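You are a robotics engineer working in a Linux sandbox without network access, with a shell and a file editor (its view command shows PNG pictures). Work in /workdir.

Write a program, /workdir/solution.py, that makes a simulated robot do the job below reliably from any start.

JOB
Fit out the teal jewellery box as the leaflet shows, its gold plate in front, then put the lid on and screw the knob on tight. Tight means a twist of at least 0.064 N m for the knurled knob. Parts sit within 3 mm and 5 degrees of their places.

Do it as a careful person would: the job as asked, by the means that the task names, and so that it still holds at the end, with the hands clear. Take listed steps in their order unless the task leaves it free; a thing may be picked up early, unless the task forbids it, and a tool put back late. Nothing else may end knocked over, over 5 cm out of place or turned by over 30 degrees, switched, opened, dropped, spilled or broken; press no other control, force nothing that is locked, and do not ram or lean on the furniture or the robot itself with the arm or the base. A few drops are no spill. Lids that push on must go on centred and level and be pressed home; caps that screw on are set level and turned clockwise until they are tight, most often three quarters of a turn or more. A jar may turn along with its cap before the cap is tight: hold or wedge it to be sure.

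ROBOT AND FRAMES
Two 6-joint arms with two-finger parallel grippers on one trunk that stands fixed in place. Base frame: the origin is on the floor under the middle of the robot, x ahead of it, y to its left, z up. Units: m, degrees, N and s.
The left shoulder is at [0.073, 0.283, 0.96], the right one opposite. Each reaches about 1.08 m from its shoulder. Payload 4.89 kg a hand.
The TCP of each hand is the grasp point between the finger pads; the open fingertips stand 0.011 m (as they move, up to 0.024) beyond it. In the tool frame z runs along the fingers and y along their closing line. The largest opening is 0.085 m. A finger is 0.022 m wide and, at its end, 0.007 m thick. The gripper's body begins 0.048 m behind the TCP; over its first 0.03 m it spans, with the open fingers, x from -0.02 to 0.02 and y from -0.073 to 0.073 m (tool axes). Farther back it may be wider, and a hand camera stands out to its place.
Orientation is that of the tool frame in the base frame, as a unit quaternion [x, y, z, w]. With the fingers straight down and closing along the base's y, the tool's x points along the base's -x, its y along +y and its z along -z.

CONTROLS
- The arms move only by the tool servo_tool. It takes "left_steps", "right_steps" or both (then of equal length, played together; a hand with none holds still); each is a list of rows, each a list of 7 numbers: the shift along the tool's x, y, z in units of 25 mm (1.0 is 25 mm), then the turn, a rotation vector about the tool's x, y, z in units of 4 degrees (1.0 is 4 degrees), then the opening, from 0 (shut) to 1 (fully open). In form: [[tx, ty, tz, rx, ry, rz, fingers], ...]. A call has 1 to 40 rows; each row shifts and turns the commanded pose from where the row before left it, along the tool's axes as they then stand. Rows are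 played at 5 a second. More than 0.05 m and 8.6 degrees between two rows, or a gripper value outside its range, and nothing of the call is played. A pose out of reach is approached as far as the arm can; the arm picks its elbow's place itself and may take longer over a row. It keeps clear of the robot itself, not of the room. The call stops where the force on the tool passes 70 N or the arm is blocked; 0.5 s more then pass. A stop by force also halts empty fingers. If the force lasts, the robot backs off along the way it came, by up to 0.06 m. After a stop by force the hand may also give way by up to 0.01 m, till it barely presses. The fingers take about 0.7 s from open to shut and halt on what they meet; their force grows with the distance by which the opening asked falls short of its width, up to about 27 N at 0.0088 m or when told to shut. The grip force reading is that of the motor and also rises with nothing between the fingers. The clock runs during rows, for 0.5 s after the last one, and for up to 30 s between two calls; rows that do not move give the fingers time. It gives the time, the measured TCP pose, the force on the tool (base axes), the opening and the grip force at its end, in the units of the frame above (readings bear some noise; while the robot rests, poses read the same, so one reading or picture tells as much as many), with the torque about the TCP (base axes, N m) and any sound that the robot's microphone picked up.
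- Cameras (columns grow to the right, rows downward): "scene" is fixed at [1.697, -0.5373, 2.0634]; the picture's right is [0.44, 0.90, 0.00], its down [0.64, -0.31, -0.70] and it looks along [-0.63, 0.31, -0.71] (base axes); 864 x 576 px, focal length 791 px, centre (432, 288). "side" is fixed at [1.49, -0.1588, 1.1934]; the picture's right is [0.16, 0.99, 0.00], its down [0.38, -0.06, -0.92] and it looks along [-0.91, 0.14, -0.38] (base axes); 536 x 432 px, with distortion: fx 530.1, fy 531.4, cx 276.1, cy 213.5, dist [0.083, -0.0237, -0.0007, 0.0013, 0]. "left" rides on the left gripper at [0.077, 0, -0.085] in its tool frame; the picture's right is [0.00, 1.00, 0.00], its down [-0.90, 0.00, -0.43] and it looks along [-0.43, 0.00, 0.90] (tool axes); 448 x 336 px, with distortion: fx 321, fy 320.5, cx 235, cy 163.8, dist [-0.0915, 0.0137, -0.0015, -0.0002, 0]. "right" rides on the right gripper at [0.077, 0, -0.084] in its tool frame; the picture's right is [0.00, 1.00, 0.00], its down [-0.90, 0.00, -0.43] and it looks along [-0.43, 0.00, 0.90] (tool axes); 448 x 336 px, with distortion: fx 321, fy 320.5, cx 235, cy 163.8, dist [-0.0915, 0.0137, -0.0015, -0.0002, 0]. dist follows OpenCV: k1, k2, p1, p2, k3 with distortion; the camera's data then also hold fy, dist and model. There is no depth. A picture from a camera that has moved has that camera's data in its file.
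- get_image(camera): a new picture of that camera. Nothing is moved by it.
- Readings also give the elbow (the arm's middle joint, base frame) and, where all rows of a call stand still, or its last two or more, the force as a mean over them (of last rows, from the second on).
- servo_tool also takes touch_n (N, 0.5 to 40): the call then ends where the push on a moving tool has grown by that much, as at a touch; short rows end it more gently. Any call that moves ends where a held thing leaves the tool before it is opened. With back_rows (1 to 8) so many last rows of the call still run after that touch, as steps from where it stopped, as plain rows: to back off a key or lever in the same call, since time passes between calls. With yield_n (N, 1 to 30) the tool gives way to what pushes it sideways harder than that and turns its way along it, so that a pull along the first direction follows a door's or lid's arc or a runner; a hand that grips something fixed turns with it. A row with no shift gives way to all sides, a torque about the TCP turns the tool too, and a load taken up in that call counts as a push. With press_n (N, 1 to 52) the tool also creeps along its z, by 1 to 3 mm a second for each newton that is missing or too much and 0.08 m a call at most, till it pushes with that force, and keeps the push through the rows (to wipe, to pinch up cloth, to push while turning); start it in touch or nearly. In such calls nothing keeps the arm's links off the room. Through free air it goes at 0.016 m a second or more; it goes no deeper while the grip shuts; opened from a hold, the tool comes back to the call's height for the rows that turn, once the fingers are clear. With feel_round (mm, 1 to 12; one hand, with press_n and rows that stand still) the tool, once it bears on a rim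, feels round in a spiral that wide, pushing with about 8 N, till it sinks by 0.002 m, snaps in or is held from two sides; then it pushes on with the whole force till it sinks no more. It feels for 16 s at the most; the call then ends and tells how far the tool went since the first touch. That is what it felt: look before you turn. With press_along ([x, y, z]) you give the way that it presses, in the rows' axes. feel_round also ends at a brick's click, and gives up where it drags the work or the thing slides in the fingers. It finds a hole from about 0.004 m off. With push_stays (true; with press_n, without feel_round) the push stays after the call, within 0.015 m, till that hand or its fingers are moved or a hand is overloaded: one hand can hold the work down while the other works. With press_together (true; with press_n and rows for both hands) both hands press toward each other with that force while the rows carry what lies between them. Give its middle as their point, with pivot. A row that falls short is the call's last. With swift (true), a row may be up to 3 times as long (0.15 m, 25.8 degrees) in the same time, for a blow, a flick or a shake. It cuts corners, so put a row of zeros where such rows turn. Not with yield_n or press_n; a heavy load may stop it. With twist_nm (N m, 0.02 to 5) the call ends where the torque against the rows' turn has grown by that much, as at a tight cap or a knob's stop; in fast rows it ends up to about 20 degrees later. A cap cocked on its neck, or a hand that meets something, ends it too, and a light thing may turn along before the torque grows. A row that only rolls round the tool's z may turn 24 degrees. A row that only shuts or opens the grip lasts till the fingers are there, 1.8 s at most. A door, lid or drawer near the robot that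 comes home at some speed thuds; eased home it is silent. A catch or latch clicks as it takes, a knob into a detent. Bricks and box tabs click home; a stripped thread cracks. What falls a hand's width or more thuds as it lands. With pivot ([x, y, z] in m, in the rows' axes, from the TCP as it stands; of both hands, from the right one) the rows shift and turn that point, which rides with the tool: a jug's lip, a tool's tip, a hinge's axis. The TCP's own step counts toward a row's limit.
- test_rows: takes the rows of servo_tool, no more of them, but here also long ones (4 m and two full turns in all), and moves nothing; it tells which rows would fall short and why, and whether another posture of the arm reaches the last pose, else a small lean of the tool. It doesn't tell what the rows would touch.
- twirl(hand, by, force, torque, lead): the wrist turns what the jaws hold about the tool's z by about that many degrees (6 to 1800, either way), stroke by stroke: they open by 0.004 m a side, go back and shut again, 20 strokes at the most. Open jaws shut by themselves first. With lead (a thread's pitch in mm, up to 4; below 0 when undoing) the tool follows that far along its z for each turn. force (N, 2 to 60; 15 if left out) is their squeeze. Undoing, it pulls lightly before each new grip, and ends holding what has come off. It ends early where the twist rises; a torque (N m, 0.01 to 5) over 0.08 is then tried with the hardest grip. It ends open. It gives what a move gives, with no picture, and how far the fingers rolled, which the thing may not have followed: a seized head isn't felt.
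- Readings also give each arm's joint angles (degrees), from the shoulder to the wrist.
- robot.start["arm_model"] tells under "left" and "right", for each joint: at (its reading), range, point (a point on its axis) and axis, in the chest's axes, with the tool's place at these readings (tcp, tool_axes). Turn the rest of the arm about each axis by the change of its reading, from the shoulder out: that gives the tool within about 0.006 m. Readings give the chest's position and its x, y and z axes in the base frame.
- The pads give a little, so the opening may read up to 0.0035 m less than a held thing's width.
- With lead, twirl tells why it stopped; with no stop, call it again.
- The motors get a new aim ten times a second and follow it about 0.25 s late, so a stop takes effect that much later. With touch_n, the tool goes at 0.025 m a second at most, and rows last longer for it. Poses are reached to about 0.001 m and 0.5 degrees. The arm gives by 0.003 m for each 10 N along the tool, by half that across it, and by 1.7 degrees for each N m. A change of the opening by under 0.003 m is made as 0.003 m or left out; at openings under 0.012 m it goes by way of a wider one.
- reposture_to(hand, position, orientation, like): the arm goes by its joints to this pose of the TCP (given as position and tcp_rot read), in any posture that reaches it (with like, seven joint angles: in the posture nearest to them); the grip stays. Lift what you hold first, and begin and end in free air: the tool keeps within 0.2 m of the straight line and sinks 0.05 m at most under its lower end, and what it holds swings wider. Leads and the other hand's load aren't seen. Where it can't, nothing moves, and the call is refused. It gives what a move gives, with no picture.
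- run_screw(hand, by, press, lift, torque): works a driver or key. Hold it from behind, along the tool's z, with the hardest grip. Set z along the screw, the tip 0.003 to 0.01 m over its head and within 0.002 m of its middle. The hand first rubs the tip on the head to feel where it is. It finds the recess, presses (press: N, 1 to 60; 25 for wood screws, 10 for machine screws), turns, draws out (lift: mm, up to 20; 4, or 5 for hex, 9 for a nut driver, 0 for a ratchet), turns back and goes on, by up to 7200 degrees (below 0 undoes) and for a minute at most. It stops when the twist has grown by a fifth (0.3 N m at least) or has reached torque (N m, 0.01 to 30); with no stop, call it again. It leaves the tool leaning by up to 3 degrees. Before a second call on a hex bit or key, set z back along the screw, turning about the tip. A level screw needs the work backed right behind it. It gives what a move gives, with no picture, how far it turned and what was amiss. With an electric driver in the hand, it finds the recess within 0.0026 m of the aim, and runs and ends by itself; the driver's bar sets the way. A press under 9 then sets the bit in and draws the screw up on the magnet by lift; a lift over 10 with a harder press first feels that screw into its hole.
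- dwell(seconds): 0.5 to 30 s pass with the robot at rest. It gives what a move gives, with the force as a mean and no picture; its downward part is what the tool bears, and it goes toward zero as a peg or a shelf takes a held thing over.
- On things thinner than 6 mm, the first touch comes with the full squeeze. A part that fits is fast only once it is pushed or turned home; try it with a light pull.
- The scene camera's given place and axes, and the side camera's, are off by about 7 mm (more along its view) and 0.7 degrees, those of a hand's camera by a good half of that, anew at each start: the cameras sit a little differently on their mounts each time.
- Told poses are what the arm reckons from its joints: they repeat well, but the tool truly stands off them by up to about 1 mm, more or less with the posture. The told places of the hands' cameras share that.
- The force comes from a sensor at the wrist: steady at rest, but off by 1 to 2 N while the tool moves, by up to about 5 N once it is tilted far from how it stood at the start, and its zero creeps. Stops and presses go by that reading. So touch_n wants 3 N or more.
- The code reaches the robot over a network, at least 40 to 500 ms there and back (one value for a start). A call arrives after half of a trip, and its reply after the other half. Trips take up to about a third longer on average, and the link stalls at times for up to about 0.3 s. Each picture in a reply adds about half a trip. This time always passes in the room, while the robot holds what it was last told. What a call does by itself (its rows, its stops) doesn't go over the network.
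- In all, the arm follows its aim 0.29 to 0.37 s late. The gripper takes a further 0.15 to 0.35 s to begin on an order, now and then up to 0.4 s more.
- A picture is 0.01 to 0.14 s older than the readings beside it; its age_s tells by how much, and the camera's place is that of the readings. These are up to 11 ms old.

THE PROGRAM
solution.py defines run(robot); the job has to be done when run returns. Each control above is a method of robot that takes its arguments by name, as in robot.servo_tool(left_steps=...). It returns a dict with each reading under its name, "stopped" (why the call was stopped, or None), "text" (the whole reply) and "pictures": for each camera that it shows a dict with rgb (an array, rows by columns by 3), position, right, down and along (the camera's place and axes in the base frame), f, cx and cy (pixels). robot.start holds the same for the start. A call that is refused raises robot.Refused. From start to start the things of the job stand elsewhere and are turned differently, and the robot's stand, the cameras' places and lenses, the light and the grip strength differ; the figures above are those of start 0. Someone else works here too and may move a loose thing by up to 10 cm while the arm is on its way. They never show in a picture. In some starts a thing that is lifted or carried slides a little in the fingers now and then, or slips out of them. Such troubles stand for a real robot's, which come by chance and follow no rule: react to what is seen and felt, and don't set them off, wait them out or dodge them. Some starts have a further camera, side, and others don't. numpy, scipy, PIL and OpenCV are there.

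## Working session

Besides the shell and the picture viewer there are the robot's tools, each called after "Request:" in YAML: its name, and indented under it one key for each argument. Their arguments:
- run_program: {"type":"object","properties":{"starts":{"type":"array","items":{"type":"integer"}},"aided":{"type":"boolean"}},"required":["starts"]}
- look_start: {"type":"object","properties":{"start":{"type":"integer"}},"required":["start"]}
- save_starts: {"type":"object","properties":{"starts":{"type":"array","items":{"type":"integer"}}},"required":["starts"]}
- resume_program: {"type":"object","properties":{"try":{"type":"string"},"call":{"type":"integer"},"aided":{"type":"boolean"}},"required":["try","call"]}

Start 0 reads:
time_s: 0.0
left_position: [0.5452, 0.3321, 1.0813]
left_tcp_rot: [0.0, 1.0, 0.001, -0.001]
left_ft_force: [0.0, 0.0, 0.0]
left_moment: [0.0, 0.0, 0.0]
left_grip_width: 0.0852
left_grasp_force: 0.0
left_joint angles: [-5.5, -1.7, 0.0, 100.7, 99.0, 90.1, -5.5]
left_elbow: [0.048, 0.4118, 1.3851]
right_position: [0.5263, -0.1914, 1.0729]
right_tcp_rot: [0.0, 1.0, 0.0, -0.001]
right_ft_force: [0.0, 0.0, 0.0]
right_moment: [0.0, 0.0, 0.0]
right_grip_width: 0.0852
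right_grasp_force: 0.2
right_joint angles: [11.1, 2.2, 0.0, 98.0, 100.2, 90.0, 11.1]
right_elbow: [0.0751, -0.41, 1.3848]
chest position: [0.0, 0.0001, 0.9601]
chest axes: [[1.0, 0.0, 0.0], [0.0, 1.0, 0.0], [0.0, 0.0, 1.0]]
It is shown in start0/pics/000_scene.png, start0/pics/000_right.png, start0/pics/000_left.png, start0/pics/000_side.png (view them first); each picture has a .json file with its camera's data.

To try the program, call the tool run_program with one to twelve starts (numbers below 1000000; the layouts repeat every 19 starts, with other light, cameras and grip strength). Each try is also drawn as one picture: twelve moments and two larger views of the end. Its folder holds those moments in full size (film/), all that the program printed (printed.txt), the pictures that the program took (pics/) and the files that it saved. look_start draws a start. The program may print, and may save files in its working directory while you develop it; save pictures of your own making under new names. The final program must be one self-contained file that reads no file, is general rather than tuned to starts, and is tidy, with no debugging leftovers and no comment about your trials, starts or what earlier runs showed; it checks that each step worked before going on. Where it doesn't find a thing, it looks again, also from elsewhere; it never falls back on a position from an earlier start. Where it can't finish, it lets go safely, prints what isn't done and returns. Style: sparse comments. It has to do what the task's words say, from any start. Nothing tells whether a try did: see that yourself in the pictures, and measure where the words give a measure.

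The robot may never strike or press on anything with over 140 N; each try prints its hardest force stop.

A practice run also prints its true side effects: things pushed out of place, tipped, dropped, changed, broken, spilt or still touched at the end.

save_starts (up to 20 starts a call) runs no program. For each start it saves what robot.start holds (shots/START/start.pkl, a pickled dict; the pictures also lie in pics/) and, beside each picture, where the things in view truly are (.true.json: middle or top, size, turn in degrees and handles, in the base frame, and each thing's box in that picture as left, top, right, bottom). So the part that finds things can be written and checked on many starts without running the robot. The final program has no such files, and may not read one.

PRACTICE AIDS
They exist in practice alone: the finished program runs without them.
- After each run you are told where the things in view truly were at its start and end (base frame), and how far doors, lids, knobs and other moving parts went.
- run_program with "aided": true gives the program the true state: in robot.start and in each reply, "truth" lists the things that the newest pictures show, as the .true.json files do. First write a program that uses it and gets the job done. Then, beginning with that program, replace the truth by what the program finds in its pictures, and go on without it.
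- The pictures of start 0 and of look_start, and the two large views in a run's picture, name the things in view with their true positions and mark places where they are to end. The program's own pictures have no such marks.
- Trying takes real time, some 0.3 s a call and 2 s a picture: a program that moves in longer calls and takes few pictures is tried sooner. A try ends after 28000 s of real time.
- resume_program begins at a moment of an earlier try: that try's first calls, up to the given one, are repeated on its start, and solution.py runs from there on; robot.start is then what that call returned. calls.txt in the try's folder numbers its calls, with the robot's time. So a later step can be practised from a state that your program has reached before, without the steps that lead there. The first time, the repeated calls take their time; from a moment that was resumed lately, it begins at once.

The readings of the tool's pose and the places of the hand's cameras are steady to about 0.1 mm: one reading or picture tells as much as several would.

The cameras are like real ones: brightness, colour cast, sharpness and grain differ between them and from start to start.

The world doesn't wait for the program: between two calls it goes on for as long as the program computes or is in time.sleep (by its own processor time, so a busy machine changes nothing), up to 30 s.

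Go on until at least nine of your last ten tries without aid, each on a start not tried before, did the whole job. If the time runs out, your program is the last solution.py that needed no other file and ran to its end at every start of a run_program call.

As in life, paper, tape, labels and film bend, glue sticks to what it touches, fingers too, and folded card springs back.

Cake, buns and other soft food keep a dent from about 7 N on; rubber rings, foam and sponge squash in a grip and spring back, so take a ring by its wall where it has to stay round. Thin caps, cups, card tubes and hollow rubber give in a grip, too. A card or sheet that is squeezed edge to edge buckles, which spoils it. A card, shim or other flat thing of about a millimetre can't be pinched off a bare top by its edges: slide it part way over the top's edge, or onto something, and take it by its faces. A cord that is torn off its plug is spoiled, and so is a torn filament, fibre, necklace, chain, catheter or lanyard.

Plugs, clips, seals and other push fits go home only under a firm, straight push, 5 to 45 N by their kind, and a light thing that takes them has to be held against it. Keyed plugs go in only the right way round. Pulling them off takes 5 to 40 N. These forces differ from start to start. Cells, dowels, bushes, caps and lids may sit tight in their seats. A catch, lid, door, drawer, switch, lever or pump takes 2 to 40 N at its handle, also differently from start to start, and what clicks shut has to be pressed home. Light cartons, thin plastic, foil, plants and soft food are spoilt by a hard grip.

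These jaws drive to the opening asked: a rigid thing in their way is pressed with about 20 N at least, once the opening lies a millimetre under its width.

```bash
cd /workdir; ls -laR . | head -50; cat start0/pics/*.json; nproc; free -g; python3 -c "import cv2, scipy, numpy; print(cv2.__version__, scipy.__version__, numpy.__version__)"
```

```text
.:
total 16
drwxr-xr-x  4 agent agent 4096 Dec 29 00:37 .
drwxr-xr-x 22 root  root  4096 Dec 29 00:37 ..
drwxr-xr-x  2 agent agent 4096 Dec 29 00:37 pics
drwxr-xr-x  3 agent agent 4096 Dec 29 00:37 start0

./pics:
total 8
drwxr-xr-x 2 agent agent 4096 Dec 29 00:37 .
drwxr-xr-x 4 agent agent 4096 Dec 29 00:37 ..

./start0:
total 12
drwxr-xr-x 3 agent agent 4096 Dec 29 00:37 .
drwxr-xr-x 4 agent agent 4096 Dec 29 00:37 ..
drwxr-xr-x 2 agent agent 4096 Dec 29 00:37 pics

./start0/pics:
total 1516
drwxr-xr-x 2 agent agent   4096 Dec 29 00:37 .
drwxr-xr-x 3 agent agent   4096 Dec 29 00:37 ..
-rw-r--r-- 1 agent agent    275 Jan  1  1970 000_left.json
-rw-r--r-- 1 agent agent 233089 Jan  1  1970 000_left.png
-rw-r--r-- 1 agent agent    272 Jan  1  1970 000_right.json
-rw-r--r-- 1 agent agent 223200 Jan  1  1970 000_right.png
-rw-r--r-- 1 agent agent    197 Jan  1  1970 000_scene.json
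-rw-r--r-- 1 agent agent 723781 Jan  1  1970 000_scene.png
-rw-r--r-- 1 agent agent    272 Jan  1  1970 000_side.json
-rw-r--r-- 1 agent agent 341747 Jan  1  1970 000_side.png
{"position": [0.4682, 0.3324, 1.1658], "right": [0.0004, 1.0, 0.0009], "down": [0.9027, -0.0008, 0.4302], "along": [0.4302, 0.0007, -0.9027], "f": 321.0, "cx": 235.0, "cy": 163.8, "fy": 320.5, "dist": [-0.0915, 0.0137, -0.0015, -0.0002, 0], "model": "radial", "age_s": 0.097}{"position": [0.4508, -0.1913, 1.1581], "right": [-0.0006, 1.0, -0.0003], "down": [0.903, 0.0006, 0.4296], "along": [0.4296, -0.0, -0.903], "f": 321.0, "cx": 235.0, "cy": 163.8, "fy": 320.5, "dist": [-0.0915, 0.0137, -0.0015, -0.0002, 0], "model": "radial", "age_s": 0.09}{"position": [1.697, -0.5373, 2.0634], "right": [0.4428, 0.8966, 0.0], "down": [0.6372, -0.3147, -0.7035], "along": [-0.6308, 0.3115, -0.7107], "f": 791.3, "cx": 432.0, "cy": 288.0, "age_s": 0.077}{"position": [1.49, -0.1588, 1.1934], "right": [0.156, 0.9878, 0.0], "down": [0.3796, -0.0599, -0.9232], "along": [-0.9119, 0.144, -0.3843], "f": 530.1, "cx": 276.1, "cy": 213.5, "fy": 531.4, "dist": [0.083, -0.0237, -0.0007, 0.0013, 0], "model": "radial", "age_s": 0.107}2
               total        used        free      shared  buff/cache   available
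Mem:               3           0           3           0           0           3
Swap:              0           0           0
4.12.0 1.16.1 2.3.5
```

View /workdir/start0/pics/000_scene.png

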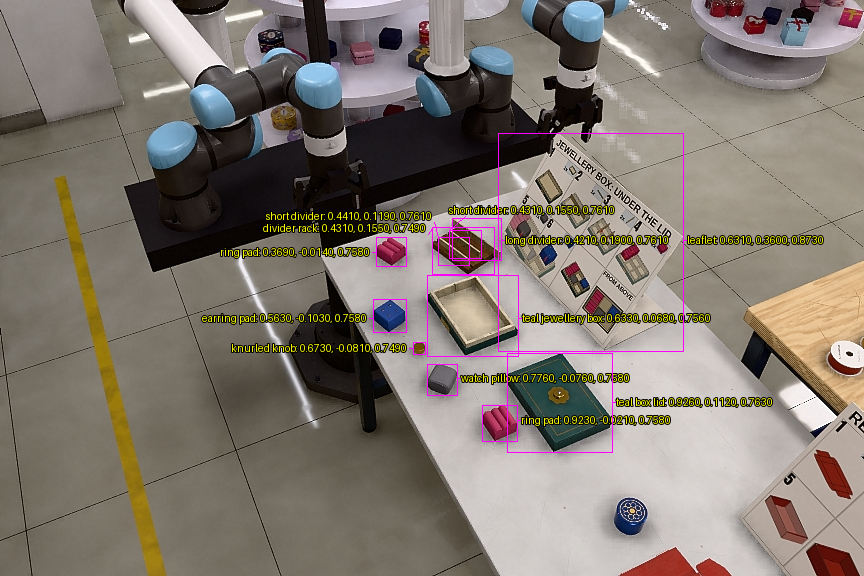

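View /workdir/start0/pics/000_right.png

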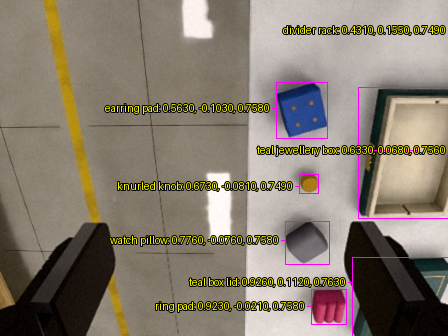

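View /workdir/start0/pics/000_left.png

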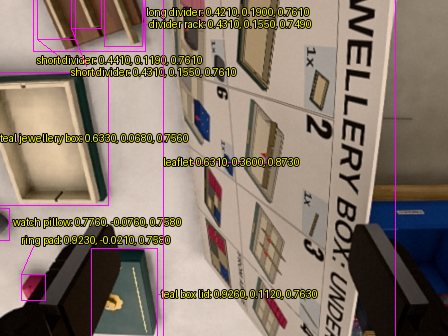

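View /workdir/start0/pics/000_side.png

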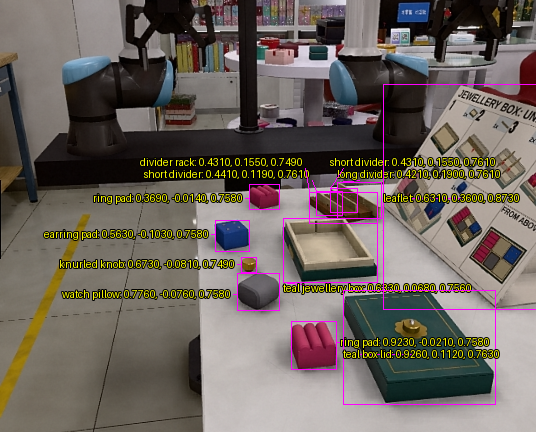

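Request:
save_starts:
  starts: [0,1,2,3,4,5,6,7,8,9,10,11,12,13,14,15,16,17,18]

```text
shots/0: start.pkl, pics/000_scene.true.json, pics/000_right.true.json, pics/000_left.true.json, pics/000_side.true.json
shots/1: start.pkl, pics/000_scene.true.json, pics/000_right.true.json, pics/000_left.true.json, pics/000_side.true.json
shots/2: start.pkl, pics/000_scene.true.json, pics/000_right.true.json, pics/000_left.true.json, pics/000_side.true.json
shots/3: start.pkl, pics/000_scene.true.json, pics/000_right.true.json, pics/000_left.true.json, pics/000_side.true.json
shots/4: start.pkl, pics/000_scene.true.json, pics/000_right.true.json, pics/000_left.true.json, pics/000_side.true.json
shots/5: start.pkl, pics/000_scene.true.json, pics/000_right.true.json, pics/000_left.true.json, pics/000_side.true.json
shots/6: start.pkl, pics/000_scene.true.json, pics/000_right.true.json, pics/000_left.true.json, pics/000_side.true.json
shots/7: start.pkl, pics/000_scene.true.json, pics/000_right.true.json, pics/000_left.true.json, pics/000_side.true.json
shots/8: start.pkl, pics/000_scene.true.json, pics/000_right.true.json, pics/000_left.true.json, pics/000_side.true.json
shots/9: start.pkl, pics/000_scene.true.json, pics/000_right.true.json, pics/000_left.true.json, pics/000_side.true.json
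shots/10: start.pkl, pics/000_scene.true.json, pics/000_right.true.json, pics/000_left.true.json, pics/000_side.true.json
shots/11: start.pkl, pics/000_scene.true.json, pics/000_right.true.json, pics/000_left.true.json, pics/000_side.true.json
shots/12: start.pkl, pics/000_scene.true.json, pics/000_right.true.json, pics/000_left.true.json, pics/000_side.true.json
shots/13: start.pkl, pics/000_scene.true.json, pics/000_right.true.json, pics/000_left.true.json, pics/000_side.true.json
start 14: the simulator could not run this start; take another
shots/15: start.pkl, pics/000_scene.true.json, pics/000_right.true.json, pics/000_left.true.json, pics/000_side.true.json
shots/16: start.pkl, pics/000_scene.true.json, pics/000_right.true.json, pics/000_left.true.json, pics/000_side.true.json
shots/17: start.pkl, pics/000_scene.true.json, pics/000_right.true.json, pics/000_left.true.json, pics/000_side.true.json
shots/18: start.pkl, pics/000_scene.true.json, pics/000_right.true.json, pics/000_left.true.json, pics/000_side.true.json
```

```bash
cd /workdir; ls shots/0 shots/0/pics shots/1/pics; cat shots/0/pics/000_scene.true.json; python3 -c "
import pickle
d=pickle.load(open('shots/0/start.pkl','rb'))
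for k,v in d.items():
    if k=='pictures':
        for c,p in v.items(): print(c,{a:(b if a!='rgb' else b.shape) for a,b in p.items()})
    else: print(k,':',v)
"
```

```text
shots/0:
pics
start.pkl

shots/0/pics:
000_left.json
000_left.png
000_left.true.json
000_right.json
000_right.png
000_right.true.json
000_scene.json
000_scene.png
000_scene.true.json
000_side.json
000_side.png
000_side.true.json

shots/1/pics:
000_left.json
000_left.png
000_left.true.json
000_right.json
000_right.png
000_right.true.json
000_scene.json
000_scene.png
000_scene.true.json
000_side.json
000_side.png
000_side.true.json
{"time_s": 0.0, "things": [{"name": "teal jewellery box", "centre": [0.633, 0.068, 0.756], "size": [0.187, 0.131, 0.032], "yaw": 1.0, "tilt": 0, "foot_top_z": [0.74, 0.772], "box": [427, 275, 518, 356]}, {"name": "long divider", "centre": [0.421, 0.19, 0.761], "size": [0.17, 0.004, 0.026], "yaw": 16.0, "tilt": 0, "foot_top_z": [0.748, 0.774], "box": [452, 218, 501, 260]}, {"name": "short divider", "centre": [0.441, 0.119, 0.761], "size": [0.106, 0.004, 0.026], "yaw": 16.0, "tilt": 0, "foot_top_z": [0.748, 0.774], "box": [438, 237, 469, 265]}, {"name": "short divider", "centre": [0.431, 0.155, 0.761], "size": [0.106, 0.004, 0.026], "yaw": 16.0, "tilt": 0, "foot_top_z": [0.748, 0.774], "box": [449, 230, 481, 258]}, {"name": "ring pad", "centre": [0.369, -0.014, 0.758], "size": [0.05, 0.05, 0.037], "yaw": 22.0, "tilt": 0, "foot_top_z": [0.74, 0.777], "box": [376, 237, 406, 266]}, {"name": "ring pad", "centre": [0.923, -0.021, 0.758], "size": [0.05, 0.05, 0.037], "yaw": -179.0, "tilt": 0, "foot_top_z": [0.74, 0.777], "box": [482, 405, 517, 441]}, {"name": "watch pillow", "centre": [0.776, -0.076, 0.758], "size": [0.05, 0.05, 0.037], "yaw": 130.0, "tilt": 1, "foot_top_z": [0.739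, 0.777], "box": [427, 364, 457, 395]}, {"name": "earring pad", "centre": [0.563, -0.103, 0.758], "size": [0.05, 0.05, 0.037], "yaw": -163.0, "tilt": 0, "foot_top_z": [0.74, 0.777], "box": [373, 299, 406, 332]}, {"name": "teal box lid", "centre": [0.926, 0.112, 0.763], "size": [0.187, 0.131, 0.047], "yaw": 0.0, "tilt": 0, "foot_top_z": [0.74, 0.787], "box": [507, 353, 612, 452]}, {"name": "knurled knob", "centre": [0.673, -0.081, 0.749], "size": [0.025, 0.025, 0.018], "yaw": 37.0, "tilt": 0, "foot_top_z": [0.74, 0.758], "box": [413, 342, 425, 354]}, {"name": "leaflet", "centre": [0.631, 0.36, 0.873], "size": [0.42, 0.193, 0.265], "yaw": 4.0, "tilt": 0, "foot_top_z": [0.74, 1.005], "box": [498, 133, 683, 351]}, {"name": "divider rack", "centre": [0.431, 0.155, 0.749], "size": [0.13, 0.102, 0.018], "yaw": 16.0, "tilt": 0, "foot_top_z": [0.74, 0.758], "box": [432, 227, 494, 274]}]}stopped : None
text : time_s: 0.0
left_position: [0.5452, 0.3321, 1.0813]
left_tcp_rot: [0.0, 1.0, 0.001, -0.001]
left_ft_force: [0.0, 0.0, 0.0]
left_moment: [0.0, 0.0, 0.0]
left_grip_width: 0.0852
left_grasp_force: 0.0
left_joint angles: [-5.5, -1.7, 0.0, 100.7, 99.0, 90.1, -5.5]
left_elbow: [0.048, 0.4118, 1.3851]
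right_position: [0.5263, -0.1914, 1.0729]
right_tcp_rot: [0.0, 1.0, 0.0, -0.001]
right_ft_force: [0.0, 0.0, 0.0]
right_moment: [0.0, 0.0, 0.0]
right_grip_width: 0.0852
right_grasp_force: 0.2
right_joint angles: [11.1, 2.2, 0.0, 98.0, 100.2, 90.0, 11.1]
right_elbow: [0.0751, -0.41, 1.3848]
chest position: [0.0, 0.0001, 0.9601]
chest axes: [[1.0, 0.0, 0.0], [0.0, 1.0, 0.0], [0.0, 0.0, 1.0]]
time_s : 0.0
left_position : [0.5452, 0.3321, 1.0813]
left_tcp_rot : [0.0, 1.0, 0.001, -0.001]
left_ft_force : [0.0, 0.0, 0.0]
left_moment : [0.0, 0.0, 0.0]
left_grip_width : 0.0852
left_grasp_force : 0.0
left_joint angles : [-5.5, -1.7, 0.0, 100.7, 99.0, 90.1, -5.5]
left_elbow : [0.048, 0.4118, 1.3851]
right_position : [0.5263, -0.1914, 1.0729]
right_tcp_rot : [0.0, 1.0, 0.0, -0.001]
right_ft_force : [0.0, 0.0, 0.0]
right_moment : [0.0, 0.0, 0.0]
right_grip_width : 0.0852
right_grasp_force : 0.2
right_joint angles : [11.1, 2.2, 0.0, 98.0, 100.2, 90.0, 11.1]
right_elbow : [0.0751, -0.41, 1.3848]
chest position : [0.0, 0.0001, 0.9601]
chest axes : [[1.0, 0.0, 0.0], [0.0, 1.0, 0.0], [0.0, 0.0, 1.0]]
scene {'position': array([ 1.697 , -0.5373,  2.0634]), 'right': array([0.4428, 0.8966, 0.    ]), 'down': array([ 0.6372, -0.3147, -0.7035]), 'along': array([-0.6308,  0.3115, -0.7107]), 'f': 791.3, 'cx': 432.0, 'cy': 288.0, 'age_s': 0.077, 'rgb': (576, 864, 3)}
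right {'position': array([ 0.4508, -0.1913,  1.1581]), 'right': array([-6.e-04,  1.e+00, -3.e-04]), 'down': array([9.030e-01, 6.000e-04, 4.296e-01]), 'along': array([ 0.4296, -0.    , -0.903 ]), 'f': 321.0, 'cx': 235.0, 'cy': 163.8, 'fy': 320.5, 'dist': array([-0.0915,  0.0137, -0.0015, -0.0002,  0.    ]), 'model': 'radial', 'age_s': 0.09, 'rgb': (336, 448, 3)}
left {'position': array([0.4682, 0.3324, 1.1658]), 'right': array([4.e-04, 1.e+00, 9.e-04]), 'down': array([ 9.027e-01, -8.000e-04,  4.302e-01]), 'along': array([ 4.302e-01,  7.000e-04, -9.027e-01]), 'f': 321.0, 'cx': 235.0, 'cy': 163.8, 'fy': 320.5, 'dist': array([-0.0915,  0.0137, -0.0015, -0.0002,  0.    ]), 'model': 'radial', 'age_s': 0.097, 'rgb': (336, 448, 3)}
side {'position': array([ 1.49  , -0.1588,  1.1934]), 'right': array([0.156 , 0.9878, 0.    ]), 'down': array([ 0.3796, -0.0599, -0.9232]), 'along': array([-0.9119,  0.144 , -0.3843]), 'f': 530.1, 'cx': 276.1, 'cy': 213.5, 'fy': 531.4, 'dist': array([ 0.083 , -0.0237, -0.0007,  0.0013,  0.    ]), 'model': 'radial', 'age_s': 0.107, 'rgb': (432, 536, 3)}
arm_model : {'left': {'at': [-5.47, -1.68, 0.0, 100.69, 98.96, 90.06, -5.5], 'range': [[-170.0, 170.0], [-95.0, 112.0], [0.0, 0.0], [2.0, 164.0], [-66.0, 273.0], [-170.0, 170.0], [-175.0, 175.0]], 'point': [[0.06, 0.42, 0.0], [0.0732, 0.2826, 0.0], [0.0732, 0.2826, 0.0], [0.0483, 0.4118, 0.4248], [0.4337, 0.4487, 0.3634], [0.4458, 0.3223, 0.3634], [0.5452, 0.332, 0.2633]], 'axis': [[0.0, 0.0, -1.0], [-0.0953, 0.9954, 0.0], [0.0, 0.0, 0.0], [-0.0953, 0.9954, 0.0], [0.0953, -0.9954, 0.0], [0.9954, 0.0953, -0.0009], [0.001, -0.001, 1.0]], 'slides': [False, False, False, False, False, False, False], 'tcp': [0.5451, 0.3321, 0.1213], 'tool_axes': [[-1.0, 0.0006, 0.001], [0.0006, 1.0, 0.001], [-0.001, 0.001, -1.0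]]}, 'right': {'at': [11.14, 2.23, 0.0, 98.01, 100.17, 90.0, 11.11], 'range': [[-170.0, 170.0], [-95.0, 112.0], [0.0, 0.0], [2.0, 164.0], [-66.0, 273.0], [-170.0, 170.0], [-175.0, 175.0]], 'point': [[0.06, -0.42, 0.0], [0.0333, -0.2846, 0.0], [0.0333, -0.2846, 0.0], [0.0749, -0.4099, 0.4247], [0.4534, -0.3354, 0.355], [0.4288, -0.2108, 0.355], [0.5268, -0.1915, 0.2549]], 'axis': [[0.0, 0.0, 1.0], [-0.1932, 0.9812, 0.0], [0.0, 0.0, 0.0], [-0.1932, 0.9812, 0.0], [0.1932, -0.9812, 0.0], [-0.9812, -0.1932, 0.0012], [-0.0012, -0.0002, -1.0]], 'slides': [False, False, False, False, False, False, False], 'tcp': [0.5266, -0.1915, 0.1128], 'tool_axes': [[-1.0, -0.0006, 0.0012], [-0.0006, 1.0, -0.0002], [-0.0012, -0.0002, -1.0]]}}
```

```bash
cd /workdir; mkdir -p tmp; cat > tmp/mont.py <<'E'
import sys, numpy as np
from PIL import Image, ImageDraw
def mont(files, out, cols, scale=1.0, labels=None):
    ims=[Image.open(f).convert('RGB') if isinstance(f,str) else Image.fromarray(f) for f in files]
    ims=[i.resize((int(i.width*scale),int(i.height*scale)),Image.LANCZOS) for i in ims]
    w=max(i.width for i in ims);h=max(i.height for i in ims)
    rows=(len(ims)+cols-1)//cols
    M=Image.new('RGB',(w*cols,h*rows))
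    for k,i in enumerate(ims):
        M.paste(i,((k%cols)*w,(k//cols)*h))
        if labels: ImageDraw.Draw(M).text(((k%cols)*w+3,(k//cols)*h+3),str(labels[k]),fill=(255,0,0))
    M.save(out)
E
python3 - <<'E'
import sys; sys.path.insert(0,'tmp')
from mont import mont
import json,pickle
S=[s for s in range(19) if s!=14]
for k in range(3):
    ss=S[k*6:k*6+6]
    mont([f'shots/{s}/pics/000_scene.png' for s in ss],f'tmp/m{k}.png',2,1.0,ss)
for s in S:
    d=pickle.load(open(f'shots/{s}/start.pkl','rb'))
    print('==',s,d['left_position'],d['right_position'],d['chest position'],d['pictures']['scene']['position'],d['pictures']['scene']['f'],d['pictures']['left']['f'],d['pictures']['left']['rgb'].shape,d['pictures']['scene']['rgb'].shape)
    for t in json.load(open(f'shots/{s}/pics/000_scene.true.json'))['things']:
        print('  ',t['name'],t['centre'],t['size'],t['yaw'],t['foot_top_z'])
E
```

```text
== 0 [0.5452, 0.3321, 1.0813] [0.5263, -0.1914, 1.0729] [0.0, 0.0001, 0.9601] [ 1.697  -0.5373  2.0634] 791.3 321.0 (336, 448, 3) (576, 864, 3)
   teal jewellery box [0.633, 0.068, 0.756] [0.187, 0.131, 0.032] 1.0 [0.74, 0.772]
   long divider [0.421, 0.19, 0.761] [0.17, 0.004, 0.026] 16.0 [0.748, 0.774]
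   short divider [0.441, 0.119, 0.761] [0.106, 0.004, 0.026] 16.0 [0.748, 0.774]
   short divider [0.431, 0.155, 0.761] [0.106, 0.004, 0.026] 16.0 [0.748, 0.774]
   ring pad [0.369, -0.014, 0.758] [0.05, 0.05, 0.037] 22.0 [0.74, 0.777]
   ring pad [0.923, -0.021, 0.758] [0.05, 0.05, 0.037] -179.0 [0.74, 0.777]
   watch pillow [0.776, -0.076, 0.758] [0.05, 0.05, 0.037] 130.0 [0.739, 0.777]
   earring pad [0.563, -0.103, 0.758] [0.05, 0.05, 0.037] -163.0 [0.74, 0.777]
   teal box lid [0.926, 0.112, 0.763] [0.187, 0.131, 0.047] 0.0 [0.74, 0.787]
   knurled knob [0.673, -0.081, 0.749] [0.025, 0.025, 0.018] 37.0 [0.74, 0.758]
   leaflet [0.631, 0.36, 0.873] [0.42, 0.193, 0.265] 4.0 [0.74, 1.005]
   divider rack [0.431, 0.155, 0.749] [0.13, 0.102, 0.018] 16.0 [0.74, 0.758]
== 1 [0.6042, 0.2663, 1.0484] [0.5696, -0.1889, 1.041] [0.0, -0.0, 0.9601] [ 1.1675 -0.6066  1.3568] 791.3 321.0 (336, 448, 3) (576, 864, 3)
   teal jewellery box [0.6, 0.024, 0.756] [0.187, 0.131, 0.032] -179.0 [0.74, 0.772]
   long divider [0.38, 0.167, 0.761] [0.17, 0.004, 0.026] -13.0 [0.748, 0.774]
   short divider [0.364, 0.095, 0.761] [0.106, 0.004, 0.026] -13.0 [0.748, 0.774]
   short divider [0.372, 0.131, 0.761] [0.106, 0.004, 0.026] -13.0 [0.748, 0.774]
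   ring pad [0.521, 0.15, 0.758] [0.05, 0.05, 0.037] -18.0 [0.74, 0.777]
   ring pad [0.775, -0.09, 0.758] [0.05, 0.05, 0.037] -114.0 [0.74, 0.777]
   watch pillow [0.859, -0.136, 0.758] [0.05, 0.05, 0.037] 155.0 [0.739, 0.777]
   earring pad [0.404, 0.003, 0.758] [0.05, 0.05, 0.037] 153.0 [0.74, 0.777]
   teal box lid [0.854, 0.079, 0.763] [0.187, 0.131, 0.047] 9.0 [0.74, 0.787]
   knurled knob [0.698, -0.143, 0.749] [0.025, 0.025, 0.018] -158.0 [0.74, 0.758]
   leaflet [0.655, 0.336, 0.873] [0.42, 0.193, 0.265] -3.0 [0.74, 1.005]
   divider rack [0.372, 0.131, 0.749] [0.13, 0.102, 0.018] -13.0 [0.74, 0.758]
== 2 [0.5955, 0.2825, 1.0324] [0.6718, -0.2936, 1.0302] [-0.0, 0.0001, 0.9601] [ 1.2235 -0.5214  1.3296] 707.1 321.0 (336, 448, 3) (576, 864, 3)
   teal jewellery box [0.631, 0.049, 0.756] [0.187, 0.131, 0.032] -2.0 [0.74, 0.772]
   long divider [0.376, 0.15, 0.761] [0.17, 0.004, 0.026] 0.0 [0.748, 0.774]
   short divider [0.376, 0.076, 0.761] [0.106, 0.004, 0.026] 0.0 [0.748, 0.774]
   short divider [0.376, 0.113, 0.761] [0.106, 0.004, 0.026] 0.0 [0.748, 0.774]
   ring pad [0.474, -0.024, 0.758] [0.05, 0.05, 0.037] 66.0 [0.74, 0.777]
   ring pad [0.961, -0.102, 0.758] [0.05, 0.05, 0.037] 76.0 [0.74, 0.777]
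   watch pillow [0.801, -0.092, 0.758] [0.05, 0.05, 0.037] -131.0 [0.739, 0.777]
   earring pad [0.39, -0.142, 0.758] [0.05, 0.05, 0.037] -154.0 [0.74, 0.777]
   teal box lid [0.864, 0.094, 0.763] [0.187, 0.131, 0.047] 2.0 [0.74, 0.787]
   knurled knob [0.662, -0.076, 0.749] [0.025, 0.025, 0.018] 101.0 [0.74, 0.758]
   leaflet [0.549, 0.315, 0.873] [0.42, 0.193, 0.265] -9.0 [0.74, 1.005]
   divider rack [0.376, 0.113, 0.749] [0.13, 0.102, 0.018] 0.0 [0.74, 0.758]
== 3 [0.6566, 0.3495, 0.9961] [0.5911, -0.2384, 0.9918] [0.0001, -0.0, 0.96] [ 1.2666 -0.2013  1.5254] 630.3 321.0 (336, 448, 3) (576, 864, 3)
   teal jewellery box [0.614, 0.106, 0.756] [0.187, 0.131, 0.032] 7.0 [0.74, 0.772]
   long divider [0.401, 0.205, 0.761] [0.17, 0.004, 0.026] -29.0 [0.748, 0.774]
   short divider [0.365, 0.141, 0.761] [0.106, 0.004, 0.026] -29.0 [0.748, 0.774]
   short divider [0.383, 0.173, 0.761] [0.106, 0.004, 0.026] -29.0 [0.748, 0.774]
   ring pad [0.376, -0.095, 0.758] [0.05, 0.05, 0.037] -76.0 [0.74, 0.777]
   ring pad [0.947, -0.041, 0.758] [0.05, 0.05, 0.037] 103.0 [0.74, 0.777]
   watch pillow [0.78, -0.118, 0.758] [0.05, 0.05, 0.037] 100.0 [0.739, 0.777]
   earring pad [0.686, -0.108, 0.758] [0.05, 0.05, 0.037] 44.0 [0.74, 0.777]
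   teal box lid [0.87, 0.153, 0.763] [0.187, 0.131, 0.047] 158.0 [0.74, 0.787]
   knurled knob [0.655, -0.036, 0.749] [0.025, 0.025, 0.018] 45.0 [0.74, 0.758]
   leaflet [0.614, 0.395, 0.873] [0.42, 0.193, 0.265] 0.0 [0.74, 1.005]
   divider rack [0.383, 0.173, 0.749] [0.13, 0.102, 0.018] -29.0 [0.74, 0.758]
== 4 [0.6691, 0.2614, 1.0598] [0.5562, -0.3088, 1.0166] [0.0001, -0.0001, 0.96] [ 1.1368 -0.2917  1.5773] 665.8 321.0 (336, 448, 3) (576, 864, 3)
   teal jewellery box [0.648, 0.017, 0.756] [0.187, 0.131, 0.032] -91.0 [0.74, 0.772]
   long divider [0.41, 0.083, 0.761] [0.17, 0.004, 0.026] 23.0 [0.748, 0.774]
   short divider [0.439, 0.015, 0.761] [0.106, 0.004, 0.026] 23.0 [0.748, 0.774]
   short divider [0.424, 0.049, 0.761] [0.106, 0.004, 0.026] 23.0 [0.748, 0.774]
   ring pad [0.515, -0.207, 0.758] [0.05, 0.05, 0.037] 23.0 [0.74, 0.777]
   ring pad [0.82, -0.206, 0.758] [0.05, 0.05, 0.037] 145.0 [0.74, 0.777]
   watch pillow [0.907, -0.112, 0.758] [0.05, 0.05, 0.037] -27.0 [0.739, 0.777]
   earring pad [0.708, -0.193, 0.758] [0.05, 0.05, 0.037] -106.0 [0.74, 0.777]
   teal box lid [0.825, 0.034, 0.763] [0.187, 0.131, 0.047] -87.0 [0.74, 0.787]
   knurled knob [0.798, -0.102, 0.749] [0.025, 0.025, 0.018] 100.0 [0.74, 0.758]
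   leaflet [0.67, 0.306, 0.873] [0.42, 0.193, 0.265] 0.0 [0.74, 1.005]
   divider rack [0.424, 0.049, 0.749] [0.13, 0.102, 0.018] 23.0 [0.74, 0.758]
== 5 [0.4902, 0.343, 1.0429] [0.6762, -0.2256, 1.0306] [-0.0, 0.0001, 0.9601] [ 1.4111 -0.3836  1.826 ] 791.3 321.0 (336, 448, 3) (576, 864, 3)
   teal jewellery box [0.602, 0.058, 0.756] [0.187, 0.131, 0.032] 78.0 [0.74, 0.772]
   long divider [0.409, 0.236, 0.761] [0.17, 0.004, 0.026] 9.0 [0.748, 0.774]
   short divider [0.42, 0.163, 0.761] [0.106, 0.004, 0.026] 9.0 [0.748, 0.774]
   short divider [0.414, 0.199, 0.761] [0.106, 0.004, 0.026] 9.0 [0.748, 0.774]
   ring pad [0.664, -0.118, 0.758] [0.05, 0.05, 0.037] -105.0 [0.74, 0.777]
   ring pad [0.931, -0.104, 0.758] [0.05, 0.05, 0.037] -107.0 [0.74, 0.777]
   watch pillow [0.628, 0.214, 0.758] [0.05, 0.05, 0.037] 167.0 [0.739, 0.777]
   earring pad [0.427, 0.057, 0.758] [0.05, 0.05, 0.037] 121.0 [0.74, 0.777]
   teal box lid [0.867, 0.082, 0.763] [0.187, 0.131, 0.047] -165.0 [0.74, 0.787]
   knurled knob [0.757, -0.085, 0.749] [0.025, 0.025, 0.018] 55.0 [0.74, 0.758]
   leaflet [0.707, 0.39, 0.873] [0.42, 0.193, 0.265] 3.0 [0.74, 1.005]
   divider rack [0.414, 0.199, 0.749] [0.13, 0.102, 0.018] 9.0 [0.74, 0.758]
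== 6 [0.6169, 0.2833, 1.0689] [0.5735, -0.1923, 1.0748] [0.0001, -0.0, 0.9601] [ 1.0858 -0.4015  1.6066] 583.0 321.0 (336, 448, 3) (576, 864, 3)
   teal jewellery box [0.625, 0.001, 0.756] [0.187, 0.131, 0.032] 8.0 [0.74, 0.772]
   long divider [0.36, 0.058, 0.761] [0.17, 0.004, 0.026] -12.0 [0.748, 0.774]
   short divider [0.344, -0.015, 0.761] [0.106, 0.004, 0.026] -12.0 [0.748, 0.774]
   short divider [0.352, 0.021, 0.761] [0.106, 0.004, 0.026] -12.0 [0.748, 0.774]
   ring pad [0.476, 0.131, 0.758] [0.05, 0.05, 0.037] -60.0 [0.74, 0.777]
   ring pad [0.892, -0.154, 0.758] [0.05, 0.05, 0.037] 52.0 [0.74, 0.777]
   watch pillow [0.982, -0.096, 0.758] [0.05, 0.05, 0.037] 71.0 [0.739, 0.777]
   earring pad [0.677, -0.124, 0.758] [0.05, 0.05, 0.037] -162.0 [0.74, 0.777]
   teal box lid [0.88, 0.05, 0.763] [0.187, 0.131, 0.047] -21.0 [0.74, 0.787]
   knurled knob [0.761, -0.089, 0.749] [0.025, 0.025, 0.018] -123.0 [0.74, 0.758]
   leaflet [0.643, 0.343, 0.873] [0.42, 0.193, 0.265] -5.0 [0.74, 1.005]
   divider rack [0.352, 0.021, 0.749] [0.13, 0.102, 0.018] -12.0 [0.74, 0.758]
== 7 [0.5829, 0.3288, 1.0089] [0.7139, -0.2605, 1.002] [0.0, -0.0003, 0.96] [ 1.3127 -0.3152  1.4987] 688.1 321.0 (336, 448, 3) (576, 864, 3)
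   teal jewellery box [0.666, 0.125, 0.756] [0.187, 0.131, 0.032] 110.0 [0.74, 0.772]
   long divider [0.442, 0.197, 0.761] [0.17, 0.004, 0.026] 9.0 [0.748, 0.774]
   short divider [0.453, 0.124, 0.761] [0.106, 0.004, 0.026] 9.0 [0.748, 0.774]
   short divider [0.447, 0.161, 0.761] [0.106, 0.004, 0.026] 9.0 [0.748, 0.774]
   ring pad [0.417, -0.09, 0.758] [0.05, 0.05, 0.037] 159.0 [0.74, 0.777]
   ring pad [0.925, -0.059, 0.758] [0.05, 0.05, 0.037] 161.0 [0.74, 0.777]
   watch pillow [0.757, -0.038, 0.758] [0.05, 0.05, 0.037] 16.0 [0.739, 0.777]
   earring pad [0.535, -0.089, 0.758] [0.05, 0.05, 0.037] 103.0 [0.74, 0.777]
   teal box lid [0.939, 0.085, 0.763] [0.187, 0.131, 0.047] -20.0 [0.74, 0.787]
   knurled knob [0.788, -0.101, 0.749] [0.025, 0.025, 0.018] -145.0 [0.74, 0.758]
   leaflet [0.736, 0.393, 0.873] [0.42, 0.193, 0.265] -2.0 [0.74, 1.005]
   divider rack [0.447, 0.161, 0.749] [0.13, 0.102, 0.018] 9.0 [0.74, 0.758]
== 8 [0.5926, 0.1724, 1.0511] [0.6252, -0.2508, 1.061] [-0.0, -0.0, 0.96] [ 1.3646 -0.2493  1.4015] 670.4 321.0 (336, 448, 3) (576, 864, 3)
   teal jewellery box [0.668, 0.023, 0.756] [0.187, 0.131, 0.032] 3.0 [0.74, 0.772]
   long divider [0.47, -0.037, 0.761] [0.17, 0.004, 0.026] -18.0 [0.748, 0.774]
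   short divider [0.448, -0.108, 0.761] [0.106, 0.004, 0.026] -18.0 [0.748, 0.774]
   short divider [0.459, -0.073, 0.761] [0.106, 0.004, 0.026] -18.0 [0.748, 0.774]
   ring pad [0.354, 0.049, 0.758] [0.05, 0.05, 0.037] 116.0 [0.74, 0.777]
   ring pad [0.689, -0.115, 0.758] [0.05, 0.05, 0.037] 60.0 [0.74, 0.777]
   watch pillow [0.905, -0.126, 0.758] [0.05, 0.05, 0.037] -126.0 [0.739, 0.777]
   earring pad [0.515, -0.201, 0.758] [0.05, 0.05, 0.037] 162.0 [0.74, 0.777]
   teal box lid [0.915, 0.061, 0.763] [0.187, 0.131, 0.047] -180.0 [0.74, 0.787]
   knurled knob [0.831, -0.05, 0.749] [0.025, 0.025, 0.018] -39.0 [0.74, 0.758]
   leaflet [0.623, 0.243, 0.873] [0.42, 0.193, 0.265] 1.0 [0.74, 1.005]
   divider rack [0.459, -0.073, 0.749] [0.13, 0.102, 0.018] -18.0 [0.74, 0.758]
== 9 [0.5711, 0.3862, 1.0717] [0.5468, -0.1221, 1.0769] [-0.0001, 0.0, 0.9602] [ 1.263  -0.4842  1.3859] 687.2 321.0 (336, 448, 3) (576, 864, 3)
   teal jewellery box [0.674, 0.151, 0.756] [0.187, 0.131, 0.032] 7.0 [0.74, 0.772]
   long divider [0.439, 0.189, 0.761] [0.17, 0.004, 0.026] -15.0 [0.748, 0.774]
   short divider [0.42, 0.117, 0.761] [0.106, 0.004, 0.026] -15.0 [0.748, 0.774]
   short divider [0.43, 0.153, 0.761] [0.106, 0.004, 0.026] -15.0 [0.748, 0.774]
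   ring pad [0.431, 0.276, 0.758] [0.05, 0.05, 0.037] -136.0 [0.74, 0.777]
   ring pad [0.814, -0.025, 0.758] [0.05, 0.05, 0.037] 85.0 [0.74, 0.777]
   watch pillow [1.005, -0.033, 0.758] [0.05, 0.05, 0.037] 7.0 [0.739, 0.777]
   earring pad [0.525, -0.024, 0.758] [0.05, 0.05, 0.037] -52.0 [0.74, 0.777]
   teal box lid [0.911, 0.127, 0.763] [0.187, 0.131, 0.047] -17.0 [0.74, 0.787]
   knurled knob [0.647, -0.065, 0.749] [0.025, 0.025, 0.018] 105.0 [0.74, 0.758]
   leaflet [0.612, 0.454, 0.873] [0.42, 0.193, 0.265] 2.0 [0.74, 1.005]
   divider rack [0.43, 0.153, 0.749] [0.13, 0.102, 0.018] -15.0 [0.74, 0.758]
== 10 [0.6007, 0.2718, 1.0126] [0.5207, -0.2078, 1.0706] [-0.0001, 0.0001, 0.9599] [ 1.9331 -0.611   1.7462] 791.3 321.0 (336, 448, 3) (576, 864, 3)
   teal jewellery box [0.628, 0.073, 0.756] [0.187, 0.131, 0.032] -164.0 [0.74, 0.772]
   long divider [0.385, 0.156, 0.761] [0.17, 0.004, 0.026] 6.0 [0.748, 0.774]
   short divider [0.393, 0.083, 0.761] [0.106, 0.004, 0.026] 6.0 [0.748, 0.774]
   short divider [0.389, 0.119, 0.761] [0.106, 0.004, 0.026] 6.0 [0.748, 0.774]
   ring pad [0.402, -0.082, 0.758] [0.05, 0.05, 0.037] 93.0 [0.74, 0.777]
   ring pad [0.628, -0.13, 0.758] [0.05, 0.05, 0.037] 154.0 [0.74, 0.777]
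   watch pillow [0.871, -0.097, 0.758] [0.05, 0.05, 0.037] -140.0 [0.739, 0.777]
   earring pad [0.49, -0.074, 0.758] [0.05, 0.05, 0.037] -109.0 [0.74, 0.777]
   teal box lid [0.896, 0.064, 0.763] [0.187, 0.131, 0.047] -20.0 [0.74, 0.787]
   knurled knob [0.622, -0.061, 0.749] [0.025, 0.025, 0.018] 111.0 [0.74, 0.758]
   leaflet [0.733, 0.323, 0.873] [0.42, 0.193, 0.265] 11.0 [0.74, 1.005]
   divider rack [0.389, 0.119, 0.749] [0.13, 0.102, 0.018] 6.0 [0.74, 0.758]
== 11 [0.6325, 0.2675, 1.0617] [0.5558, -0.2153, 1.0162] [-0.0002, 0.0001, 0.9601] [ 1.3032 -0.4856  1.3491] 691.4 321.0 (336, 448, 3) (576, 864, 3)
   teal jewellery box [0.62, 0.015, 0.756] [0.187, 0.131, 0.032] 4.0 [0.74, 0.772]
   long divider [0.366, 0.144, 0.761] [0.17, 0.004, 0.026] 10.0 [0.748, 0.774]
   short divider [0.38, 0.072, 0.761] [0.106, 0.004, 0.026] 10.0 [0.748, 0.774]
   short divider [0.373, 0.108, 0.761] [0.106, 0.004, 0.026] 10.0 [0.748, 0.774]
   ring pad [0.378, -0.058, 0.758] [0.05, 0.05, 0.037] -166.0 [0.74, 0.777]
   ring pad [0.868, 0.103, 0.758] [0.05, 0.05, 0.037] -45.0 [0.74, 0.777]
   watch pillow [1.015, -0.08, 0.758] [0.05, 0.05, 0.037] 94.0 [0.739, 0.777]
   earring pad [0.473, -0.07, 0.758] [0.05, 0.05, 0.037] -27.0 [0.74, 0.777]
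   teal box lid [0.805, -0.047, 0.763] [0.187, 0.131, 0.047] -88.0 [0.74, 0.787]
   knurled knob [0.7, -0.128, 0.749] [0.025, 0.025, 0.018] 141.0 [0.74, 0.758]
   leaflet [0.722, 0.348, 0.873] [0.42, 0.193, 0.265] -5.0 [0.74, 1.005]
   divider rack [0.373, 0.108, 0.749] [0.13, 0.102, 0.018] 10.0 [0.74, 0.758]
== 12 [0.5213, 0.2057, 0.9888] [0.6257, -0.2551, 1.0782] [0.0001, -0.0, 0.96] [ 1.1914 -0.3752  1.5808] 623.2 321.0 (336, 448, 3) (576, 864, 3)
   teal jewellery box [0.616, 0.037, 0.756] [0.187, 0.131, 0.032] -158.0 [0.74, 0.772]
   long divider [0.371, 0.102, 0.761] [0.17, 0.004, 0.026] -18.0 [0.748, 0.774]
   short divider [0.348, 0.032, 0.761] [0.106, 0.004, 0.026] -18.0 [0.748, 0.774]
   short divider [0.359, 0.067, 0.761] [0.106, 0.004, 0.026] -18.0 [0.748, 0.774]
   ring pad [0.384, -0.183, 0.758] [0.05, 0.05, 0.037] -139.0 [0.74, 0.777]
   ring pad [0.963, -0.106, 0.758] [0.05, 0.05, 0.037] 83.0 [0.74, 0.777]
   watch pillow [0.572, -0.165, 0.758] [0.05, 0.05, 0.037] -89.0 [0.739, 0.777]
   earring pad [0.342, -0.066, 0.758] [0.05, 0.05, 0.037] 8.0 [0.74, 0.777]
   teal box lid [0.848, 0.04, 0.763] [0.187, 0.131, 0.047] 4.0 [0.74, 0.787]
   knurled knob [0.659, -0.2, 0.749] [0.025, 0.025, 0.018] -112.0 [0.74, 0.758]
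   leaflet [0.632, 0.271, 0.873] [0.42, 0.193, 0.265] 3.0 [0.74, 1.005]
   divider rack [0.359, 0.067, 0.749] [0.13, 0.102, 0.018] -18.0 [0.74, 0.758]
== 13 [0.5549, 0.3194, 0.9808] [0.5395, -0.1532, 1.0644] [-0.0, -0.0, 0.96] [ 1.6028 -0.3081  1.6349] 791.3 321.0 (336, 448, 3) (576, 864, 3)
   teal jewellery box [0.679, 0.133, 0.756] [0.187, 0.131, 0.032] 1.0 [0.74, 0.772]
   long divider [0.457, 0.221, 0.761] [0.17, 0.004, 0.026] -2.0 [0.748, 0.774]
   short divider [0.455, 0.147, 0.761] [0.106, 0.004, 0.026] -2.0 [0.748, 0.774]
   short divider [0.456, 0.184, 0.761] [0.106, 0.004, 0.026] -2.0 [0.748, 0.774]
   ring pad [0.378, -0.016, 0.758] [0.05, 0.05, 0.037] 131.0 [0.74, 0.777]
   ring pad [0.859, 0.01, 0.758] [0.05, 0.05, 0.037] 0.0 [0.74, 0.777]
   watch pillow [0.733, 0.257, 0.758] [0.05, 0.05, 0.037] 13.0 [0.739, 0.777]
   earring pad [0.48, 0.077, 0.758] [0.05, 0.05, 0.037] 22.0 [0.74, 0.777]
   teal box lid [0.944, 0.176, 0.763] [0.187, 0.131, 0.047] -97.0 [0.74, 0.787]
   knurled knob [0.779, -0.004, 0.749] [0.025, 0.025, 0.018] 173.0 [0.74, 0.758]
   leaflet [0.702, 0.44, 0.873] [0.42, 0.193, 0.265] 5.0 [0.74, 1.005]
   divider rack [0.456, 0.184, 0.749] [0.13, 0.102, 0.018] -2.0 [0.74, 0.758]
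== 15 [0.5755, 0.4389, 1.0858] [0.5526, -0.0947, 1.0041] [-0.0, 0.0002, 0.9599] [ 1.5542 -0.3222  1.5672] 791.3 321.0 (336, 448, 3) (576, 864, 3)
   teal jewellery box [0.645, 0.124, 0.756] [0.187, 0.131, 0.032] 0.0 [0.74, 0.772]
   long divider [0.426, 0.139, 0.761] [0.17, 0.004, 0.026] -21.0 [0.748, 0.774]
   short divider [0.398, 0.07, 0.761] [0.106, 0.004, 0.026] -21.0 [0.748, 0.774]
   short divider [0.412, 0.105, 0.761] [0.106, 0.004, 0.026] -21.0 [0.748, 0.774]
   ring pad [0.532, 0.252, 0.758] [0.05, 0.05, 0.037] 65.0 [0.74, 0.777]
   ring pad [0.932, 0.105, 0.758] [0.05, 0.05, 0.037] -89.0 [0.74, 0.777]
   watch pillow [0.829, 0.03, 0.758] [0.05, 0.05, 0.037] -84.0 [0.739, 0.777]
   earring pad [0.392, -0.055, 0.758] [0.05, 0.05, 0.037] 10.0 [0.74, 0.777]
   teal box lid [0.868, 0.249, 0.763] [0.187, 0.131, 0.047] 1.0 [0.74, 0.787]
   knurled knob [0.65, -0.03, 0.749] [0.025, 0.025, 0.018] -24.0 [0.74, 0.758]
   leaflet [0.727, 0.437, 0.873] [0.42, 0.193, 0.265] -1.0 [0.74, 1.005]
   divider rack [0.412, 0.105, 0.749] [0.13, 0.102, 0.018] -21.0 [0.74, 0.758]
== 16 [0.4937, 0.2649, 1.0701] [0.5438, -0.1355, 1.0083] [-0.0, 0.0, 0.9599] [ 1.7769 -0.7027  1.922 ] 791.3 321.0 (336, 448, 3) (576, 864, 3)
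   teal jewellery box [0.668, 0.126, 0.756] [0.187, 0.131, 0.032] 163.0 [0.74, 0.772]
   long divider [0.452, 0.165, 0.761] [0.17, 0.004, 0.026] -6.0 [0.748, 0.774]
   short divider [0.444, 0.091, 0.761] [0.106, 0.004, 0.026] -6.0 [0.748, 0.774]
   short divider [0.448, 0.128, 0.761] [0.106, 0.004, 0.026] -6.0 [0.748, 0.774]
   ring pad [0.356, -0.018, 0.758] [0.05, 0.05, 0.037] 122.0 [0.74, 0.777]
   ring pad [0.636, -0.108, 0.758] [0.05, 0.05, 0.037] 17.0 [0.74, 0.777]
   watch pillow [0.563, -0.027, 0.758] [0.05, 0.05, 0.037] 60.0 [0.739, 0.777]
   earring pad [0.44, -0.053, 0.758] [0.05, 0.05, 0.037] 116.0 [0.74, 0.777]
   teal box lid [0.947, 0.081, 0.763] [0.187, 0.131, 0.047] 24.0 [0.74, 0.787]
   knurled knob [0.795, -0.07, 0.749] [0.025, 0.025, 0.018] 84.0 [0.74, 0.758]
   leaflet [0.656, 0.369, 0.873] [0.42, 0.193, 0.265] -2.0 [0.74, 1.005]
   divider rack [0.448, 0.128, 0.749] [0.13, 0.102, 0.018] -6.0 [0.74, 0.758]
== 17 [0.5279, 0.1895, 0.9814] [0.5975, -0.3887, 0.9857] [-0.0001, -0.0, 0.96] [ 1.355 -0.479  1.389] 736.1 321.0 (336, 448, 3) (576, 864, 3)
   teal jewellery box [0.67, -0.045, 0.756] [0.187, 0.131, 0.032] 1.0 [0.74, 0.772]
   long divider [0.4, 0.049, 0.761] [0.17, 0.004, 0.026] 18.0 [0.748, 0.774]
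   short divider [0.423, -0.022, 0.761] [0.106, 0.004, 0.026] 18.0 [0.748, 0.774]
   short divider [0.412, 0.014, 0.761] [0.106, 0.004, 0.026] 18.0 [0.748, 0.774]
   ring pad [0.535, -0.194, 0.758] [0.05, 0.05, 0.037] -173.0 [0.74, 0.777]
   ring pad [0.929, -0.214, 0.758] [0.05, 0.05, 0.037] -55.0 [0.74, 0.777]
   watch pillow [0.697, -0.258, 0.758] [0.05, 0.05, 0.037] -66.0 [0.739, 0.777]
   earring pad [0.428, -0.229, 0.758] [0.05, 0.05, 0.037] 62.0 [0.74, 0.777]
   teal box lid [0.903, 0.004, 0.763] [0.187, 0.131, 0.047] -40.0 [0.74, 0.787]
   knurled knob [0.766, -0.215, 0.749] [0.025, 0.025, 0.018] -78.0 [0.74, 0.758]
   leaflet [0.668, 0.238, 0.873] [0.42, 0.193, 0.265] 3.0 [0.74, 1.005]
   divider rack [0.412, 0.014, 0.749] [0.13, 0.102, 0.018] 18.0 [0.74, 0.758]
== 18 [0.5102, 0.2322, 1.0631] [0.594, -0.2101, 1.0306] [-0.0003, -0.0, 0.96] [ 1.2564 -0.3983  1.3829] 676.4 321.0 (336, 448, 3) (576, 864, 3)
   teal jewellery box [0.624, 0.045, 0.756] [0.187, 0.131, 0.032] 14.0 [0.74, 0.772]
   long divider [0.37, 0.171, 0.761] [0.17, 0.004, 0.026] 9.0 [0.748, 0.774]
   short divider [0.381, 0.098, 0.761] [0.106, 0.004, 0.026] 9.0 [0.748, 0.774]
   short divider [0.376, 0.134, 0.761] [0.106, 0.004, 0.026] 9.0 [0.748, 0.774]
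   ring pad [0.26, -0.018, 0.758] [0.05, 0.05, 0.037] -107.0 [0.74, 0.777]
   ring pad [0.626, -0.149, 0.758] [0.05, 0.05, 0.037] 47.0 [0.74, 0.777]
   watch pillow [0.922, -0.061, 0.758] [0.05, 0.05, 0.037] 40.0 [0.739, 0.777]
   earring pad [0.35, -0.006, 0.758] [0.05, 0.05, 0.037] 70.0 [0.74, 0.777]
   teal box lid [0.886, 0.097, 0.763] [0.187, 0.131, 0.047] 23.0 [0.74, 0.787]
   knurled knob [0.768, -0.081, 0.749] [0.025, 0.025, 0.018] 159.0 [0.74, 0.758]
   leaflet [0.656, 0.317, 0.873] [0.42, 0.193, 0.265] 0.0 [0.74, 1.005]
   divider rack [0.376, 0.134, 0.749] [0.13, 0.102, 0.018] 9.0 [0.74, 0.758]
```

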